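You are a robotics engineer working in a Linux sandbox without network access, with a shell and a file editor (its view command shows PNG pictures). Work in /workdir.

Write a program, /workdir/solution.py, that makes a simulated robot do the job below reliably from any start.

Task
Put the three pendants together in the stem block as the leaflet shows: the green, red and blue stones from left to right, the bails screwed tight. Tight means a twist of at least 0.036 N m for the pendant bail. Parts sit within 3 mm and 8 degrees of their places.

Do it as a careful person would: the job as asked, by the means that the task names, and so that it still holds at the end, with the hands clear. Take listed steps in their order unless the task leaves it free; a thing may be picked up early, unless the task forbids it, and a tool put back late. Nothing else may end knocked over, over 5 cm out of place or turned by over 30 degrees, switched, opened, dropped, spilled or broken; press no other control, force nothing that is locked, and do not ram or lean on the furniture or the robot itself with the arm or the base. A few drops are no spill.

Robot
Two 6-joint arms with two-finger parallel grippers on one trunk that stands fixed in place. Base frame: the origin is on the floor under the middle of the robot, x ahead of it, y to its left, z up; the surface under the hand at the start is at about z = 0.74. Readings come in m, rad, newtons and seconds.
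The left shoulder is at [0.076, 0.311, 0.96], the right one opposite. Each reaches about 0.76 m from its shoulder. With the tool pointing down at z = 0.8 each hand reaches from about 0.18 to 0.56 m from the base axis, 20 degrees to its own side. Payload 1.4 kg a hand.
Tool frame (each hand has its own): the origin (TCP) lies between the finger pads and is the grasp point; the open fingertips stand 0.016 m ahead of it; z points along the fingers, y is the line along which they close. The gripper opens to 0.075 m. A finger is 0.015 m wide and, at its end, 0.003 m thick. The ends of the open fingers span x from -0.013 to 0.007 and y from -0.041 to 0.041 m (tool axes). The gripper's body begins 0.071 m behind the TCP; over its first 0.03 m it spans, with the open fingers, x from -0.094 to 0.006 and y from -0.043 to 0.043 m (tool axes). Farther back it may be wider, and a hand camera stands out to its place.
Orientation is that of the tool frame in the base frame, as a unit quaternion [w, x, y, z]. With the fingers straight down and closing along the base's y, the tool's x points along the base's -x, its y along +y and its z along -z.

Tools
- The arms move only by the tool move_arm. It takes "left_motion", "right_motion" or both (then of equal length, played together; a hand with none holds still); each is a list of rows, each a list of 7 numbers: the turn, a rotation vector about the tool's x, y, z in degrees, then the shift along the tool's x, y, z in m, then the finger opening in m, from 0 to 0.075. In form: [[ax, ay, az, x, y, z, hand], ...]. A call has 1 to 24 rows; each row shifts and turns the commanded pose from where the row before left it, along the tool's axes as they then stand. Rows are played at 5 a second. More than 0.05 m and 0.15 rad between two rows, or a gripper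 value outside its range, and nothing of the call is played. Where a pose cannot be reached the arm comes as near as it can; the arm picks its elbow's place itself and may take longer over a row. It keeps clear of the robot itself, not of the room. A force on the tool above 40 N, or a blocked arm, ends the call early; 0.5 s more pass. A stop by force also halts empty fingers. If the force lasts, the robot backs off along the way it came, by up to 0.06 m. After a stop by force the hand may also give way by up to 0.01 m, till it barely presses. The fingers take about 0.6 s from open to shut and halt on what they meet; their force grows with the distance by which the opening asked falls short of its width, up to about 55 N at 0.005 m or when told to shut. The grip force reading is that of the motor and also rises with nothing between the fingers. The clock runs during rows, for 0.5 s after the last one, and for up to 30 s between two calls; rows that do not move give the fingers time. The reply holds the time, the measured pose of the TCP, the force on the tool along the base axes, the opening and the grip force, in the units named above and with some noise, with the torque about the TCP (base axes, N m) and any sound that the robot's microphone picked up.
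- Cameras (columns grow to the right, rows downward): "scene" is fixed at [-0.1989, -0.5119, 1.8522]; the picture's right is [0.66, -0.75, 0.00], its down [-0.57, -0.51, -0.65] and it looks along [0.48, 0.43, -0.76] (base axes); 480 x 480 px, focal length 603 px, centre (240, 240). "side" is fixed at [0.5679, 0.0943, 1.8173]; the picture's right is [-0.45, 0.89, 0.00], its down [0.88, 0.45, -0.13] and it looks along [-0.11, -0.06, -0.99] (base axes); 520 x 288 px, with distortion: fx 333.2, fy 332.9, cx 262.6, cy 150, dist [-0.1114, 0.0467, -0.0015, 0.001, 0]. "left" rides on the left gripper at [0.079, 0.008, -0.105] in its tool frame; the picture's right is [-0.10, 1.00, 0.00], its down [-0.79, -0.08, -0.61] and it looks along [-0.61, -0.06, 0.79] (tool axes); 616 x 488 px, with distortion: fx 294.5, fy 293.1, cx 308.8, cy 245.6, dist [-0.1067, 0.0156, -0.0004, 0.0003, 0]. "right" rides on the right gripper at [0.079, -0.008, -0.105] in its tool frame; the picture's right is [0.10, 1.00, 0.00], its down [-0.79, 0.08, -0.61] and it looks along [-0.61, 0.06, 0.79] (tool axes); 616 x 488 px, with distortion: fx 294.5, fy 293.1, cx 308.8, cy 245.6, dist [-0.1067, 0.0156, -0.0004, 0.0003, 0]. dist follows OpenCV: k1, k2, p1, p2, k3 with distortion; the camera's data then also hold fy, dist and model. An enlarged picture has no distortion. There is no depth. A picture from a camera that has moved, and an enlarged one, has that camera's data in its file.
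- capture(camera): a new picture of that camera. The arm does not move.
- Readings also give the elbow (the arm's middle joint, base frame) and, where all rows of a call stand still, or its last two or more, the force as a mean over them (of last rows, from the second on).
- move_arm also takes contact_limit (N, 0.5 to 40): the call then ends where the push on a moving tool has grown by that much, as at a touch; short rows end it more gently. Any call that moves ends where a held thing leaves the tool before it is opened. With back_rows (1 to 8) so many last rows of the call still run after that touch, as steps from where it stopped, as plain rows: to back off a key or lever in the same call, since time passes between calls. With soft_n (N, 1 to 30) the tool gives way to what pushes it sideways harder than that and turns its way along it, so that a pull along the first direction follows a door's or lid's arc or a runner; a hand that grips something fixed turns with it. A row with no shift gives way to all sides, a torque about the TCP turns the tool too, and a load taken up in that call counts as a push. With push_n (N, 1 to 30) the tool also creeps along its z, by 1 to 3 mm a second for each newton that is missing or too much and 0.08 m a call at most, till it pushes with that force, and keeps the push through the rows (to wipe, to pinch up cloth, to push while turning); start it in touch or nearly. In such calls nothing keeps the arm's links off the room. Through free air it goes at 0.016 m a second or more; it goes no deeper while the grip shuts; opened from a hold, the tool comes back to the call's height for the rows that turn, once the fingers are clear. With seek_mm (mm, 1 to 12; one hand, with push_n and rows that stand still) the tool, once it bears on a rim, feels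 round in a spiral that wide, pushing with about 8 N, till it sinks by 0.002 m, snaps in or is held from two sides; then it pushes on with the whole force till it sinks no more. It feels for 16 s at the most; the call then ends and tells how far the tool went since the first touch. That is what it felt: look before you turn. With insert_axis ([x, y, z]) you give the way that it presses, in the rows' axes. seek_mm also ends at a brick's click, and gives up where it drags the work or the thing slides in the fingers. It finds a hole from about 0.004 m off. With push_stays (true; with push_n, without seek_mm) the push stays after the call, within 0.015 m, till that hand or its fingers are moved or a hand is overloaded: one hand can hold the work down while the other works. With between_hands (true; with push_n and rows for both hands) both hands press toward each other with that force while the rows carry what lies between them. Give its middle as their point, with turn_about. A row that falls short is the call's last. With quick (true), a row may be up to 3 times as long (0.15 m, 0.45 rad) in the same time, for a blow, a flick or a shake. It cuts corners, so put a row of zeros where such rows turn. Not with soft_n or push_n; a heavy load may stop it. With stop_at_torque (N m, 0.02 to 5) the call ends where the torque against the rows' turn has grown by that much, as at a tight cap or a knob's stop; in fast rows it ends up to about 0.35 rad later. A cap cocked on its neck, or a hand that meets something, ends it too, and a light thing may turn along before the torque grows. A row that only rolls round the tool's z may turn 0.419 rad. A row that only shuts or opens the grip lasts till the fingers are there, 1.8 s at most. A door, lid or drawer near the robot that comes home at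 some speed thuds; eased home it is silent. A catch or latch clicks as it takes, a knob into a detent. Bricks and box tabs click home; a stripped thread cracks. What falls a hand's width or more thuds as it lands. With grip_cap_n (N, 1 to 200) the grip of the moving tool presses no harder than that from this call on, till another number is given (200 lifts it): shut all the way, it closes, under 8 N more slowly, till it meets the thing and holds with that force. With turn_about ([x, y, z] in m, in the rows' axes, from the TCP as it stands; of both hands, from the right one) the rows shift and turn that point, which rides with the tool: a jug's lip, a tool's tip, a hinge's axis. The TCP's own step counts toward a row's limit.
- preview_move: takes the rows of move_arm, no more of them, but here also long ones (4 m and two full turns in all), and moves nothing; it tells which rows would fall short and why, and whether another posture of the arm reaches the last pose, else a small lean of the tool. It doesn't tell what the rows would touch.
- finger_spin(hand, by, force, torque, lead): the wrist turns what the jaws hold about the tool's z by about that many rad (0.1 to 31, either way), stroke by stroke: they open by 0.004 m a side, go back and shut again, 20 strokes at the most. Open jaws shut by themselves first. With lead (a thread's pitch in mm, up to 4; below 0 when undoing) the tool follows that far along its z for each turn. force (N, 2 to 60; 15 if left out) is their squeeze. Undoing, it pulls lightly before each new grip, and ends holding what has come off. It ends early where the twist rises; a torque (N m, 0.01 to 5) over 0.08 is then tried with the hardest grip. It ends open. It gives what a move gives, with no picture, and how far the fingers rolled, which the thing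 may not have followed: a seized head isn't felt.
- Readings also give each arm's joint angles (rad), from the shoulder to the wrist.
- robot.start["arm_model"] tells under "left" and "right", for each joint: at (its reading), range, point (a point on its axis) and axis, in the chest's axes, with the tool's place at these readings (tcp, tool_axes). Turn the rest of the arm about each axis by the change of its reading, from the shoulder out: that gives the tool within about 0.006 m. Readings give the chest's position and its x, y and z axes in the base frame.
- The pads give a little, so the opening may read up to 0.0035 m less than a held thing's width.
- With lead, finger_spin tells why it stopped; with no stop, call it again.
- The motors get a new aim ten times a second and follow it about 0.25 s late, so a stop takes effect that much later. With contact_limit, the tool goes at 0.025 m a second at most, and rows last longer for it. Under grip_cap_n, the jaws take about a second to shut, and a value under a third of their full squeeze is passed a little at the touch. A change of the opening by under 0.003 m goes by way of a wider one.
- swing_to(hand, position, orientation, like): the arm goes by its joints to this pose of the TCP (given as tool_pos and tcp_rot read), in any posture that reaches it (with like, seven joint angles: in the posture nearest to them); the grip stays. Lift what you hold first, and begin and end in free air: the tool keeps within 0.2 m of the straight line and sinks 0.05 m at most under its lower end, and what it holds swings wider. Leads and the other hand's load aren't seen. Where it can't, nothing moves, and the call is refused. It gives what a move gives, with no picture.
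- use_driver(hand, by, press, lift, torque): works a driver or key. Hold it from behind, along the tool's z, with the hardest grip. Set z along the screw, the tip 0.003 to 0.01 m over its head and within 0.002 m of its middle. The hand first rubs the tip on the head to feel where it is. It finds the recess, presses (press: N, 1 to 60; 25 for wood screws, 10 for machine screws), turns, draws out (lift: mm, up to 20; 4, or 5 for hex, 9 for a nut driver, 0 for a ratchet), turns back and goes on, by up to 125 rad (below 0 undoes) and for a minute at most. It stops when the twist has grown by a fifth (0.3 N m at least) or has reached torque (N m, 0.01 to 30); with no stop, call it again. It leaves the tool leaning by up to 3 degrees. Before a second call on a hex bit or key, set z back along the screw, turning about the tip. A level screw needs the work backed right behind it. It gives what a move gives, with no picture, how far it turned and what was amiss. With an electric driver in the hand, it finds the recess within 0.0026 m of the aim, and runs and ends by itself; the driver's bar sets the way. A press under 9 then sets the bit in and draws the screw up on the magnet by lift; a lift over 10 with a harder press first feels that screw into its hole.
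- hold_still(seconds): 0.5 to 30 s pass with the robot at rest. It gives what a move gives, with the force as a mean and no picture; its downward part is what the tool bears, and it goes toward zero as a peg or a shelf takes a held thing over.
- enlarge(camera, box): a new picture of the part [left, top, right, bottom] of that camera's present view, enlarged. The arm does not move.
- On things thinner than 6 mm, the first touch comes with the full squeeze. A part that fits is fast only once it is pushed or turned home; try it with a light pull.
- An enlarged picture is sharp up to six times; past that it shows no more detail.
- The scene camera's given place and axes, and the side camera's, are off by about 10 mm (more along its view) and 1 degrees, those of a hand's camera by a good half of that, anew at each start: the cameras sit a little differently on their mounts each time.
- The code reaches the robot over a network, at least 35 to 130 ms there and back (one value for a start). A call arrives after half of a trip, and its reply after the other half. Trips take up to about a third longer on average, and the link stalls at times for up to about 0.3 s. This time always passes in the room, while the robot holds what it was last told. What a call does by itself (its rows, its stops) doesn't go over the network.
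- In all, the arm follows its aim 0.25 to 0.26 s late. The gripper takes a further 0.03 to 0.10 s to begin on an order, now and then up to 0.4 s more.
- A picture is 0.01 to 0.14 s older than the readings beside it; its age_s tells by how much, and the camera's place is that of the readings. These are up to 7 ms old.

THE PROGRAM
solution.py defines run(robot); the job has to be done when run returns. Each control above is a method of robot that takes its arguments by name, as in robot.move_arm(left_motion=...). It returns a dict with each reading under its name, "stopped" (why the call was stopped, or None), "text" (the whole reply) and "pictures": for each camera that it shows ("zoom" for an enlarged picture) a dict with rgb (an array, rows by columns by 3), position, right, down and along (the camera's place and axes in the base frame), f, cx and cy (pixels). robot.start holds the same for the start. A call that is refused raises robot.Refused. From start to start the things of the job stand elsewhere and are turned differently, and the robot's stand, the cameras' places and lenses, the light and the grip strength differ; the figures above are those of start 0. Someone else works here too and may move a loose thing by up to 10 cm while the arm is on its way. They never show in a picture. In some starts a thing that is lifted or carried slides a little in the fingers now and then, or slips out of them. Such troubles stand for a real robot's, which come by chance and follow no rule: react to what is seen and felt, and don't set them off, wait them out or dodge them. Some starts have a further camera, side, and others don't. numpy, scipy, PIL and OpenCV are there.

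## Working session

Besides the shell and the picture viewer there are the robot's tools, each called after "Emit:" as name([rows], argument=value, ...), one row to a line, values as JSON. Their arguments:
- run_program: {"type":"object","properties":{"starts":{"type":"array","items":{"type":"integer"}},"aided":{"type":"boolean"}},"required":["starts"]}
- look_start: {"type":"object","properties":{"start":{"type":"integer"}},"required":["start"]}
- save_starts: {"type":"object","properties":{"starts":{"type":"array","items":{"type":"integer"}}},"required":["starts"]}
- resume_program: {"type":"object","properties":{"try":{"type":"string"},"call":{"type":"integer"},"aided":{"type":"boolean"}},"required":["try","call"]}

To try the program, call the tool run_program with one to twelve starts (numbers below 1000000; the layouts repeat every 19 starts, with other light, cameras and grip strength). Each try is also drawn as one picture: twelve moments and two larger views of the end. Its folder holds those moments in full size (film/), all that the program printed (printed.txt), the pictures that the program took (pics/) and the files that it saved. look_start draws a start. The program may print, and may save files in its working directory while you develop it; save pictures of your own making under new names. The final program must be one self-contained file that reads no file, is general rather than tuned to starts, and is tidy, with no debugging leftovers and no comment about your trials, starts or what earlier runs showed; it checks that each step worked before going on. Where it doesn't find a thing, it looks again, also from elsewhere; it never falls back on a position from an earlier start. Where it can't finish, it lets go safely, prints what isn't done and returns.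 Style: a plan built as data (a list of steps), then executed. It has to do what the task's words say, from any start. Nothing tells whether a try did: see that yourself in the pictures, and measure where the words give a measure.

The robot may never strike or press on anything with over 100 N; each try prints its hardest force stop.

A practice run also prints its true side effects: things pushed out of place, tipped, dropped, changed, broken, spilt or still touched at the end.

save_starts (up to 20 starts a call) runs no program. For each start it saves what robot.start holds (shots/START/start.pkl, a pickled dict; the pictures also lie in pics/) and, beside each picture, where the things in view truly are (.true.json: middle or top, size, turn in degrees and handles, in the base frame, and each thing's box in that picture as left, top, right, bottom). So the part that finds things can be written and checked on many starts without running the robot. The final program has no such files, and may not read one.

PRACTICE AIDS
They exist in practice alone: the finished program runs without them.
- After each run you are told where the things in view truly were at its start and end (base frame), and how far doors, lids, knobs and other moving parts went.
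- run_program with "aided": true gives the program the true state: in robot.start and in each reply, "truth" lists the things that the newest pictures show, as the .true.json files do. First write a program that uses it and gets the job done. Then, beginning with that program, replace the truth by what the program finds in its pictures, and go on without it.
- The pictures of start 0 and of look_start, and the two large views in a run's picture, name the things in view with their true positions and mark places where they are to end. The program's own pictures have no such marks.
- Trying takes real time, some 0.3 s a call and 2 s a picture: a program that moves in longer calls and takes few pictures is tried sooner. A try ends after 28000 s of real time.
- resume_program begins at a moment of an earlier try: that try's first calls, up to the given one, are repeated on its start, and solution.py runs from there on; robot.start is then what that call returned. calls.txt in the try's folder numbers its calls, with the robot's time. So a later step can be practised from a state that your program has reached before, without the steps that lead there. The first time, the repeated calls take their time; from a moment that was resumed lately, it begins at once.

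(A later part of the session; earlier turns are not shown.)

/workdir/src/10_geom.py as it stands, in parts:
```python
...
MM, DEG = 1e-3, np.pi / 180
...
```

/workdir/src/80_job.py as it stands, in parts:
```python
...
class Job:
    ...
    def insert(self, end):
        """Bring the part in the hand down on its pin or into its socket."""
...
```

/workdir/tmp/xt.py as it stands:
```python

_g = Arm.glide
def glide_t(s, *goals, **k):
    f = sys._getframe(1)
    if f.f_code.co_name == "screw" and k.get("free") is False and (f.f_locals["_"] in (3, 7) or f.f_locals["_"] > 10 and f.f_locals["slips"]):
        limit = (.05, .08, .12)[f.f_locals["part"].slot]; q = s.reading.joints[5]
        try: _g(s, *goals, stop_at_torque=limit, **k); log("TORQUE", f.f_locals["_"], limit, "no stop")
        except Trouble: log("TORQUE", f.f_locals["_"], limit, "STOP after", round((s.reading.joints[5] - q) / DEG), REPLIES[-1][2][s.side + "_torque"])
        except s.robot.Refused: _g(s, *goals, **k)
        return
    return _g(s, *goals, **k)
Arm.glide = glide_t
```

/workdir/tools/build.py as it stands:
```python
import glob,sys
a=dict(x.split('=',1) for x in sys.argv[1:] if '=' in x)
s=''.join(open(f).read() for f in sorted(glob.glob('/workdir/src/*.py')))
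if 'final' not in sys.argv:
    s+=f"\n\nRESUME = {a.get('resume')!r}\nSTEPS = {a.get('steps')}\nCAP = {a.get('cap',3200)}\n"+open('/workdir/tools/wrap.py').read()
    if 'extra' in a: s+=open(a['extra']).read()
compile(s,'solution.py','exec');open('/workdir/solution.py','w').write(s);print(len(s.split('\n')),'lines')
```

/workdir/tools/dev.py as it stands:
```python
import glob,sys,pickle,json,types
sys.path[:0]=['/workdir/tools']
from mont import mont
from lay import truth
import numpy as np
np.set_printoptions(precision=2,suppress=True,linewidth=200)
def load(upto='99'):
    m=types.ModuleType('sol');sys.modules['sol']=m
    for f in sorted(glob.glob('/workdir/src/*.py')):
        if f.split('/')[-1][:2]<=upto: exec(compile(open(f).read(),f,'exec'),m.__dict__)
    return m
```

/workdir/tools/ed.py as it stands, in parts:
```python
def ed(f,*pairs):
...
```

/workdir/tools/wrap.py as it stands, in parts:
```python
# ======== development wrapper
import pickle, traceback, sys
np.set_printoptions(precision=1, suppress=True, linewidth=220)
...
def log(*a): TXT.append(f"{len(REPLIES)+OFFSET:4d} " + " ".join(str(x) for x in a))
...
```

```bash
cd /workdir && cat src/60_arm.py src/70_plan.py; cat tmp/feas.py
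```

```text
# ---------------------------------------------------------------- moving an arm

FRICTION = np.array([4, 13, 9, 8, 6.5, 6]) * 1e-3  # the shoulder's is for a load of 10 N m
STROKE = np.array([0, 16, 16, -32, 0, 0]) * 1e-3    # lowers the tool by about a centimetre
PINCH = np.array([.4, 0, 12]) * MM
CRUISE = TABLE + .11


def bearing(side, place):
    """The direction from an arm's base to a place."""
    x, y = (place - arm_base(side)[:3, 3])[:2]
    return np.arctan2(y, x)


class Arm:
    """An arm, steered in the scene's frame. Each joint's command leads it by what its friction holds back."""

    def __init__(self, robot, scene, side):
        self.robot, self.scene, self.side = robot, scene, side
        self.tool, self.eye = (side, "tool"), (side, "camera")
        self.opening, self.in_step, self.parked = OPEN, False, False
        self.friction, self.sense = FRICTION, np.zeros(6)
        self.note(robot.start)

    def note(self, reply, command=None):
        """Take in a reply. Without a command, the motors' aim is only roughly known."""
        sign = SIDES[self.side]
        angles = np.delete(reply[f"{self.side}_joint angles"], 2) - np.pi / 2 * np.array([0, 0, 1, 1, 1, 0])
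        joints = angles * (-sign, 1, 1, 1, sign, sign)
        tool, origins, turns = chain(joints)
        slopes = np.cross(np.einsum("jab,jb->ja", turns, AXES), tool[:3, 3] - origins).T
        joints += np.linalg.pinv(slopes) @ (reply[f"{self.side}_tool_pos"] - (arm_base(self.side) @ tool)[:3, 3])
        self.command = joints if command is None else command
        self.in_step &= self.command is command
        self.reading = Reading(joints, np.zeros(6), reply[f"{self.side}_gripper_width"])
        self.scene.read(self.side, self.reading)

    def frame(self):
        self.scene.read(self.side, self.reading)
        return self.scene.frame(self.tool)

    def joints_for(self, goal, margin=0.0):
        """The angles that the motors read with the tool at a pose; None if it is out of reach."""
        values = self.scene.values
        true = joints = solve_joints(inverse(values[self.side, "base"]) @ goal @ inverse(values[self.tool]))
        if true is None:
            return None
        for _ in range(1 if margin else 3):
            joints = true - Reading(joints, np.zeros(6), 0).gains() @ values[self.side, "joints"]
        return joints if ((joints > LOWEST + margin) & (joints < HIGHEST - margin)).all() else None

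    def joints_near(self, goal):
        """The angles for a pose, with the fingers tilted outwards as far as it takes to reach it."""
        hinge = rot(bearing(self.side, goal[:3, 3]) * Z) @ Y
        for tilt in np.arange(0, 60, 2) * DEG:
            joints = self.joints_for(nudged(goal, np.r_[0, 0, 0, -tilt * hinge]))
            if joints is not None:
                return joints
        raise Trouble(f"the {self.side} arm cannot reach {goal[:3, 3].round(3)}")

    def leads(self, joints, ways):
        """How far the commands must be ahead of the joints to turn them these ways, or to leave them at rest."""
        leads = ways * self.friction
        leads[1] = (leads[1] - .0025) * gravity_torques(joints)[1] / 10
        return leads

    def play(self, commands, pace=.03, rest=1, **options):
        """Go through a list of joint commands."""
        turn = .25 if options.get("quick") else .11
        path = [chain(self.command)[0]]
        for start, end in itertools.pairwise([self.command, *commands]):
            middle = chain((start + end) / 2)[0]
            ways = 2 * np.array([gap(middle, path[-1]), gap(chain(end)[0], middle)])
            count = int(np.ceil(max(*norm(ways[:, :3]) / pace, *norm(ways[:, 3:]) / turn) - 1e-6))
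            path += [chain(joints)[0] for joints in np.linspace(start, end, count + 1)[1:]]
        steps = [inverse(here) @ there for here, there in itertools.pairwise(path)] + rest * [np.eye(4)]
        rows = [np.r_[rotvec(step[:3, :3]) / DEG, step[:3, 3], self.opening].tolist() for step in steps]
        for first in range(0, len(rows), 24):
            reply = self.robot.move_arm(**{f"{self.side}_motion": rows[first:first + 24]}, **options)
            hitch = reply["stopped"] or "out of reach" in reply["text"] and "out of reach"
            self.note(reply, None if hitch else commands[-1])
            self.parked = False
            if hitch:
                raise Trouble(f"the {self.side} arm stopped: {hitch}")

    def follow(self, route, pace=.008, free=True, **options):
        """Take the joints through a list of angles. In free air, learn from how far they fall short."""
        commands, ways, run, self.sense = [], None, np.zeros(6), .6 * self.sense
        for here, there in itertools.pairwise([self.reading.joints, *route]):
            before, ways = ways, np.sign(there - here) * (np.abs(there - here) > FRICTION / 4)
            run = run * (ways == before) + np.abs(there - here)
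            self.sense = np.clip(self.sense + (there - here) / .008, -1, 1)
            commands += [joints + self.leads(joints, ways) for joints in (here, there)[np.array_equal(ways, before):]]
        self.play(commands, pace, **options)
        if free:
            short = (run > FRICTION) * np.abs(ways) * (self.command - self.reading.joints - self.leads(self.reading.joints, ways))
            short /= max(1, norm(gap(chain(self.command - short)[0], chain(self.command)[0])[:3]) / .004)
            self.friction = np.clip(self.friction + .08 * ways * np.clip(short, -FRICTION, FRICTION), .6 * FRICTION, 1.6 * FRICTION)
            self.command = self.command - .35 * short

    def eased(self):
        """The present leads, cut down so that the joints do not creep on."""
        joints = self.reading.joints
        return np.clip(self.command - joints, self.leads(joints, -.4), self.leads(joints, .4))

    def hold(self):
        self.play([self.reading.joints + self.eased()], rest=0)

    def grip(self, opening, force=200):
        self.hold()
        self.opening = opening
        self.play([self.command], rest=2, grip_cap_n=force)

    def swing(self, goal):
        """A wide move through free air; it also makes the motors' aim known."""
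        command = self.joints_near(goal)
        aim = arm_base(self.side) @ chain(command)[0]
        turn = Rotation.from_matrix(aim[:3, :3]).as_quat()[[3, 0, 1, 2]]
        reply = self.robot.swing_to(hand=self.side, position=aim[:3, 3].tolist(), orientation=turn.tolist())
        self.in_step, self.parked, self.sense = True, False, np.clip((command - self.reading.joints) / .02, -1, 1)
        self.note(reply, command)
        self.play([self.command])

    def travel(self, goal):
        """Up, over and down to a pose."""
        if self.frame()[2, 3] < CRUISE - .01:
            self.lift(CRUISE - self.frame()[2, 3], pace=.02)
        if not self.in_step:
            self.swing(raised(self.frame(), .02))
        start, first = self.frame(), self.reading.joints
        over = raised(goal, max(0, CRUISE - goal[2, 3]))
        last = self.joints_near(over)
        ends, route = [chain(joints)[0][:3, 3] for joints in (first, last)], []
        for share in np.linspace(0, 1, 3 + int(norm(over[:3, 3] - start[:3, 3]) / .028))[1:]:
            between = first + share * (last - first)
            straight = solve_joints(pose(ends[0] + share * (ends[1] - ends[0]), chain(between)[0][:3, :3]))
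            route.append(straight if straight is not None and ((straight > LOWEST) & (straight < HIGHEST)).all() else between)
        drop = over[2, 3] - goal[2, 3]
        route += [self.joints_near(raised(goal, height)) for height in np.arange(0, drop, .02)[::-1]]
        self.follow(route, .03, rest=2)

    def glide(self, *goals, **options):
        """Straight moves from pose to pose."""
        route = []
        for here, goal in itertools.pairwise([self.frame(), *goals]):
            way = gap(goal, here)
            route += [self.joints_near(nudged(here, share * way)) for share in np.linspace(0, 1, 2 + int(norm(way[:3]) / .016))[1:]]
        self.follow(route, **options)

    def miss(self, goal, focus=PINCH):
        return carry(goal, focus) - carry(self.frame(), focus)

    def approach(self, goal, focus=PINCH, tolerance=.5 * MM):
        """Come down on a pose by the same short stroke, till a point on the tool is in place."""
        there = carry(goal, focus)
        for _ in range(5):
            if norm(gap(goal, self.frame())[3:]) < 1.2 * DEG:
                here = carry(self.frame(), focus)
                goal = pose(there, rot((bearing(self.side, there) - bearing(self.side, here)) * Z)) @ pose(-here) @ self.frame()
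            joints = self.joints_near(goal)
            self.follow([joints - STROKE, joints])
            if norm(self.miss(goal, focus) * (1, 1, .5)) < tolerance:
                return

    def sink(self, depth):
        """Go straight down in short steps, till the tool is held back."""
        start = self.frame()
        lead = np.where(STROKE, self.command - self.reading.joints, self.eased())
        for drop in np.linspace(min(depth, .007), depth, 1 + int(max(0, depth - .003) / .005)):
            self.play([self.joints_near(raised(start, -drop)) + lead], pace=.004)
            if norm(self.miss(raised(start, -drop))) > 3.2 * MM:
                return

    def wiggle(self):
        """Bear down lightly and push round in a circle, to free something that jams."""
        middle, lead = raised(self.frame(), -2 * MM), self.leads(self.reading.joints, np.sign(STROKE) / 2)
        self.play([self.joints_near(pose(aside) @ middle) + lead for aside in [*lathe((5, 0), (5, 0), sides=8), np.zeros(3)]])

    def lift(self, height, **options):
        self.glide(raised(self.frame(), height), free=False, **options)

    def park(self):
        if not self.parked:
            sign = SIDES[self.side]
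            self.travel(pose((.25, .42 * sign, .95), hand_axes(.5 * sign)))
            self.parked = True

    def look(self, points=None, margin=.02):
        """A view from the hand's camera, whole or enlarged on some points."""
        lens = self.robot.start["pictures"][self.side]
        size = np.array(lens["rgb"].shape[1::-1])
        middle = half = size / 2
        if points is not None:
            seen = carry(inverse(self.frame() @ self.scene.values[self.eye]), points)
            flat = seen[:, :2] / seen[:, 2:]
            pixels = flat / (1 + .107 * norm(flat)[:, None] ** 2) * lens["f"] + (lens["cx"], lens["cy"])
            extent = np.ptp(pixels, axis=0) + 2 * margin * lens["f"] / seen[:, 2].mean()
            half = half * np.clip((extent / size).max(), 1 / 5, 1)
            middle = np.clip((pixels.min(0) + pixels.max(0)) / 2, half, size - half)
        reply = self.robot.enlarge(camera=self.side, box=np.r_[middle - half, middle + half].round().astype(int).tolist())
        return View(reply["pictures"]["zoom"], self.side, replace(self.reading, sense=self.sense))


# ---------------------------------------------------------------- choosing grasps and ways

HOVER = 40 * MM
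BENCH = level_pose(.3, 0, TABLE, -90 * DEG)
TRUNK_FRONT, NEAR_EDGE, LEAFLET_FOOT = .155, .175, .665
SPOTS = [(.335, y) for y in (.27, .21, .33, .39)]
TILTS = range(-35, 50, 5)
DETOUR = 15  # the cost of setting a part down on its way


@dataclass
class Grasp:
    arm: Arm
    tool: np.ndarray  # the tool's pose, from the place that it pinches
    opening: float


def pinching(place, axes):
    """The tool pose that has a place between its fingertips."""
    return pose(place - axes @ (PINCH - 4 * MM * axes[2, 0] * X), axes)


def strain(arm, tool):
    """How awkward a pose is for an arm; infinite if it cannot come down on it."""
    joints = arm.joints_for(tool, .06)
    if joints is None or arm.joints_for(raised(tool, HOVER), .02) is None:
        return np.inf
    if carry(arm_base(arm.side) @ chain(joints)[0], HAND_BULK[arm.side])[..., 0].min() < TRUNK_FRONT:
        return np.inf
    tilt = np.arccos(-tool[2, 2].clip(-1, 1))
    return (tilt / .45) ** 2 + (joints[4] / .7) ** 2 + (joints[5] / 1.4) ** 2 + 12 * max(0, -.2 - joints[2]) ** 2


def crowding(clearance, arm, tool, opening):
    """How cramped the hand is at a pose; infinite if it touches something."""
    free = clearance(carry(raised(tool, 4 * MM), hand_points(arm.side, opening)))
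    sight = np.linspace(PINCH, camera_mount(arm.side)[:3, 3], 40)[6:]
    return np.inf if free < -1 * MM else max(0, 4.5 - free / MM) ** 2 + 2 * (clearance(carry(tool, sight)) < 0)


def headings_for(kind, frame):
    """The directions along which the fingers may lie on a part, each with a cost."""
    axis = frame[:3, 2]
    if kind in (STEM, BAIL) and abs(axis[2]) < .7:
        return [(np.arctan2(axis[1], axis[0]) + (flip + skew) * DEG, abs(skew) / 3) for flip in (0, 180) for skew in (0, -12, 12, -24, 24)]
    return [(yaw_of(frame) + turn * DEG, 0) for turn in range(0, 360, 90 if kind is STEM else 15)]


def right_way_up(kind, held):
    """A part's pose in the hand; a stone is taken to have its top towards the wrist."""
    return held @ pose(axes=DOWN) if kind is STONE and held[2, 2] > 0 else held


def best_grasp(scene, arms, name, kind, ending):
    """The cheapest grasp of a part, given the cost of ending up with each way of holding it."""
    frame, clearance = scene.frame(name), scene.room(name)
    place = carry(frame, kind.grip * Z)
    options = []
    for arm, (heading, cost), tilt in itertools.product(arms, headings_for(kind, frame), TILTS):
        tool = pinching(place, hand_axes(heading, tilt * DEG))
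        cost += strain(arm, tool)
        options += [(cost + 2 * abs(shift), arm, tool @ pose(shift * MM * X)) for shift in (0, 2.5, -2)]
    least, best = np.inf, None
    for cost, arm, tool in sorted(options, key=lambda option: option[0]):
        if cost >= least:
            break
        cost += ending(arm, inverse(tool) @ frame)
        for spare, extra in ((14, 0), (9, 1), (6, 3)):
            opening = kind.width + spare * MM
            if cost + extra < least and (total := cost + extra + crowding(clearance, arm, tool, opening)) < least:
                least, best = total, Grasp(arm, pose(-place) @ tool, opening)
    return best


def seating(clearance, kind, seat, slant):
    """An ending with the part on its seat, for a hand that holds it at no more than some slant."""
    lowest = (4 if kind is STEM else -5) * MM

    def ending(arm, held):
        held = right_way_up(kind, held)
        if held[2, 2] > -np.cos(slant * DEG) or abs(held[1, 2]) > .2:
            return np.inf, None
        tools = [seat @ level_pose(0, 0, kind.let_go, turn * DEG) @ inverse(held) for turn in range(0, 360, 90 if kind is STEM else 15)]
        costs = [strain(arm, tool) for tool in tools]
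        costs = [cost + (crowding(clearance, arm, raised(tool, lowest), kind.width + 6 * MM) if cost < np.inf else 0)
                 for cost, tool in zip(costs, tools)]
        oblique = 1 - (held[:3, 2] @ unit(camera_mount(arm.side)[:3, 3] - PINCH)) ** 2
        return min(costs) + (10 if kind is STEM else 10 + 14 * oblique) * oblique, tools[np.argmin(costs)]
    return ending


def staging(scene, name, kind):
    """An ending with the part on a free spot near the arm: upright, or else lying so that the next grasp can right it."""
    clearance = scene.room(name)

    @functools.cache
    def choices(arm):
        spots = [np.array([x, SIDES[arm.side] * y, TABLE + 6 * MM]) for x, y in SPOTS]
        spot = max(spots, key=lambda spot: min(.07, *(norm(scene.points(other) - spot).min() for other in scene.shapes if other != name)))
        tools = np.array([pinching(spot, hand_axes(bearing(arm.side, spot) + turn * DEG, tilt * DEG))
                          for turn in range(-90, 91, 15) for tilt in TILTS])
        return tools, np.array([strain(arm, tool) + crowding(clearance, arm, tool, kind.width + 14 * MM) for tool in tools])

    def ending(arm, held):
        tools, costs = choices(arm)
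        axes = tools[:, :3, :3] @ right_way_up(kind, held)[:3, 2]
        tilts = np.arccos((np.abs(axes) if kind is STONE else axes)[:, 2].clip(-1, 1)) / DEG
        askew = np.abs(axes @ rot(bearing(arm.side, tools[0, :3, 3]) * Z)[:, 1:]).sum(1)
        costs = costs + np.where(tilts < kind.steady, 15 * tilts / kind.steady, 50 + 40 * askew)
        tool = tools[costs.argmin()]
        return DETOUR + costs.min(), raised(tool, TABLE - carry(tool @ held, np.concatenate(kind.shape.solids))[:, 2].min())
    return ending


def block_gaps(places, yaw, points):
    """How far the block stays from the nearest of some points, for each of its places."""
    offsets = (points[:, :2] - places[..., None, :2]) @ rot(yaw * Z)[:2, :2]
    return (np.abs(offsets) - BLOCK.solids[0].max(0)[:2]).max(-1).min(-1, initial=np.inf)


def drag_route(scene):
    """The block's poses on its cheapest way to the bench, round the boards and, if it can be, round the loose parts."""
    start = scene.frame("block")
    shifts = np.meshgrid(np.arange(-28, 10), np.arange(-20, 21), indexing="ij")
    places, yaws = start[:2, 3] + .012 * np.stack(shifts, -1), yaw_of(start) + np.arange(0, 360, 7.5) * DEG
    fixed = np.concatenate([carry(scene.frame(f"{side} board"), edge_points(box(220, 200, 0, 0)[::2], .015)) for side in SIDES]
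                           + [np.linspace((x, -.4, 0), (x, .4, 0), 60) for x in (NEAR_EDGE, LEAFLET_FOOT)])
    loose = np.concatenate([scene.points(name)[::20] for name in scene.shapes if name not in scene.slabs()])
    to_fixed, to_loose = (np.stack([block_gaps(places, yaw, points) for yaw in yaws], -1) for points in (fixed, loose))
    toll = 1 + 40 * np.clip(1 - to_fixed / .022, 0, None) ** 3 + 8 * np.clip(1.5 - to_loose / .02, 0, 1)
    astray = np.clip(np.abs(places - BENCH[:2, 3]) - (.012, .012), 0, None).sum(-1)[..., None] / .012
    askew = np.clip(np.abs(wrapped(yaws - yaw_of(BENCH))) / DEG - 8, 0, None) / 7.5
    moves = np.array([move for move in itertools.product((-1, 0, 1), repeat=3) if any(move)])
    toll[[0, -1]] = toll[:, [0, -1]] = np.inf
    cost, onward = 200 * (astray + askew) + 2 * toll, np.full(toll.shape, -1)
    for _, (number, move) in itertools.product(range(40), enumerate(moves)):
        through = np.roll(cost, -move, (0, 1, 2)) + norm(move) * toll
        onward[through < cost], cost = number, np.minimum(cost, through)
    route = [(28, 20, 0)]
    while onward[route[-1]] >= 0:
        route.append(tuple((route[-1] + moves[onward[route[-1]]]) % toll.shape))
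    return [level_pose(*places[i, j], TABLE, yaws[k]) for i, j, k in route]


def block_grasp(scene, arms, route):
    """The arm and the tool's pose on the block that take it farthest along a route, and how far."""
    clearance = scene.room("block")
    best = -np.inf, None
    for arm, along, flip, tilt in itertools.product(arms, range(-90, 91, 30), (0, np.pi), (0, 15, 30)):
        hold = pinching(np.array([along, 0, 9]) * MM, hand_axes(flip, tilt * DEG))
        costs = []
        for frame in route:
            cost = strain(arm, frame @ hold)
            if cost == np.inf or crowding(clearance, arm, frame @ hold, 56 * MM if costs else 70 * MM) == np.inf:
                break
            costs.append(cost)
        merit = len(costs) - np.mean(costs) - abs(along) / 25 if len(costs) > 1 else -np.inf
        if merit > best[0]:
            best = merit, (arm, hold, len(costs))
    if best[1] is None:
        raise Trouble("no hand can get hold of the block")
    return best[1]
import sys,time;sys.path.insert(0,'/workdir/tools')
from dev import *
m=load();globals().update({k:v for k,v in vars(m).items() if k not in('load','truth')})
for s in map(int,sys.argv[1:]):
    T=truth(s);rb=types.SimpleNamespace(start=pickle.load(open(f'shots/{s}/start.pkl','rb')))
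    job=Job(rb);sc=job.scene
    st=np.array([t['centre'] for t in T if t['name']=='pendant stem']);yl=[t['yaw'] for t in T if t['name']=='pendant stem'][0]*DEG
    ud=[t for t in T if t['name']=='pierced dome' and t['tilt']<90];yr=ud[0]['yaw']*DEG
    if len(st)<3 or len(ud)<3: print(s,'incomplete',len(st),len(ud))
    sc.add('left board',BOARDS['left'],level_pose(*st.mean(0)[:2],TABLE,yl)@level_pose(0,-.065,0),np.zeros(6))
    sc.add('right board',BOARDS['right'],level_pose(*np.mean([t['centre'] for t in ud],0)[:2],TABLE,yr)@level_pose(0,-.0405,0),np.zeros(6))
    sc.add('block',BLOCK,level_pose(.315,.012,TABLE,-85*DEG),np.zeros(6))
    bails=[t for t in T if 'bail' in t['name']]
    def fr(t): return pose(t['centre'],rot(t['yaw']*DEG*Z)@rot(t['tilt']*DEG*Y))
    P=[]
    for p in PARTS:
        if p.home: sc.add(p.name,p.kind.shape,level_pose(SLOTS[p.slot]*MM,p.home[1]*MM,p.home[2]*MM),np.zeros(6),p.home[0])
        else:
            c=[t for t in T if p.label in t['name']] if p.kind is STONE else bails[p.slot:]
            if not c: continue
            sc.add(p.name,p.kind.shape,fr(c[0]),np.zeros(6))
        P.append(p)
    out=[];t0=time.time()
    for p in P:
        o=''
        for k in range(5):
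            se,sg=job.endings(p,41);g=best_grasp(sc,job.arms,p.name,p.kind,lambda *h:min(se(*h)[0],sg(*h)[0]))
            if not g: o+='NONE';break
            tool=pose(carry(sc.frame(p.name),p.kind.grip*Z))@g.tool;held=inverse(tool)@sc.frame(p.name);en=se if se(g.arm,held)[0]<sg(g.arm,held)[0]+3 else sg;c,end=en(g.arm,held)
            o+=f"{g.arm.side[0]}{np.arcsin(-g.tool[2,0])/DEG:.0f}/{strain(g.arm,tool)+crowding(sc.room(p.name),g.arm,tool,g.opening):.0f}+{c:.0f}"
            if en is se: break
            F=end@held;F=right_way_up(p.kind,pose(axes=DOWN)@F);F=pose(axes=DOWN)@F;tl=np.arccos(F[2,2])/DEG;o+=f"({tl:.0f})>"
            sc.put(p.name,level_pose(*F[:2,3],TABLE+p.kind.rests[0][0]*MM) if tl<p.kind.steady else F,np.zeros(6))
        out.append(o);sc.put(p.name,job.seat(p),np.zeros(6));job.mounted.append(p)
    print(s,f'{time.time()-t0:.0f}s',' '.join(out))
```

```bash
cd /workdir && grep -h "END cpu" runs/026*/log.txt; free -m; nproc; du -sh runs; df -h /workdir | tail -1; python tmp/feas.py 1 2
```

```text
 536 END cpu 85
1261 END cpu 199
1050 END cpu 178
 730 END cpu 104
 702 END cpu 128
1281 END cpu 219
               total        used        free      shared  buff/cache   available
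Mem:            3984         343        3424          13         452        3641
Swap:              0           0           0
2
2.7G	runs
/dev/vda        252G  4.2G   77G   6% /
1 49s l20/2+8 l20/2+7 l25/2+9 l-15/2+2 l-15/2+2 l-15/2+3 l-35/26+2 l-15/1+2 l10/5+8 r-20/3+3 r-15/2+2 r-15/2+2 r-15/2+3 r-15/1+2 r-15/1+2
2 52s l20/2+8 l20/2+7 l25/2+9 l-15/2+2 l-15/2+2 l-15/2+3 l35/2+17(0)>l-20/1+1 l-15/1+2 l-0/0+5 r-20/3+3 r-15/2+2 r-15/2+2 r-0/0+66(89)>r-35/2+23(9)>r-15/0+3 r-15/0+2 r-15/0+2
```

```bash
cd /workdir && cp -r src old/src_v5 && cat tools/ed.py && python - <<'E'
import sys;sys.path.insert(0,'tools')
from ed import ed
ed('70','max(0, 4.5 - free / MM) ** 2 +','max(0, 4.5 - free / MM) ** 2.5 +')
ed('30','''        red, green, blue = np.moveaxis(np.log(self.rgb + 12), 2, 0)
        self.tones = np.dstack([(red + green + blue) / 3, 2.5 * (red - green), 2.5 * (blue - green)])
''','''
    @property
    @functools.lru_cache(2)
    def tones(self):
        """Brightness and two tints, on a logarithmic scale."""
        red, green, blue = np.moveaxis(np.log(self.rgb + 12), 2, 0)
        return np.dstack([(red + green + blue) / 3, 2.5 * (red - green), 2.5 * (blue - green)])
''')
ed('10','import time\n','')
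E
sed -i 's/^import pickle, traceback, sys/import pickle, traceback, sys, time/' tools/wrap.py
python tools/build.py cap=4500 extra=tmp/xt.py; (python tmp/feas.py 1 & python tmp/feas.py 0; wait)
```

```text
def ed(f,*pairs):
    import glob
    p=f if f.startswith('/') else glob.glob(f'/workdir/src/{f}*.py')[0];s=open(p).read()
    for a,b in zip(pairs[::2],pairs[1::2]):
        if isinstance(a,tuple):
            i=s.index(a[0]);j=s.index(a[1],i+1) if a[1] else len(s);s=s[:i]+b+s[j:]
        else:
            assert s.count(a)==1,(s.count(a),a);s=s.replace(a,b)
    open(p,'w').write(s)
1799 lines
0 54s l20/1+8 l-15/8+2 l25/3+9 l-15/2+2 l-15/2+2 l-15/2+3 l-15/1+2 l-15/1+2 l45/17+18(0)>l-15/0+3 r-20/3+3 r-20/3+2 r-15/3+2 r-10/1+4 r-35/3+23(9)>r-15/0+2 r-15/1+2
1 57s l20/2+8 l20/2+7 l25/2+9 l-15/2+2 l-15/2+2 l-15/2+3 l35/9+17(0)>l-20/1+1 l-15/1+2 l-0/5+5 r-20/3+3 r-15/2+2 r-15/2+2 r-15/2+3 r-15/1+2 r-15/1+2
```

```bash
cd /workdir && (nohup sh -c 'for i in $(seq 200); do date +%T; free -m | sed -n 2p; uptime; sleep 60; done' > tmp/mem.txt 2>&1 &)
```

```text
(no output)
```

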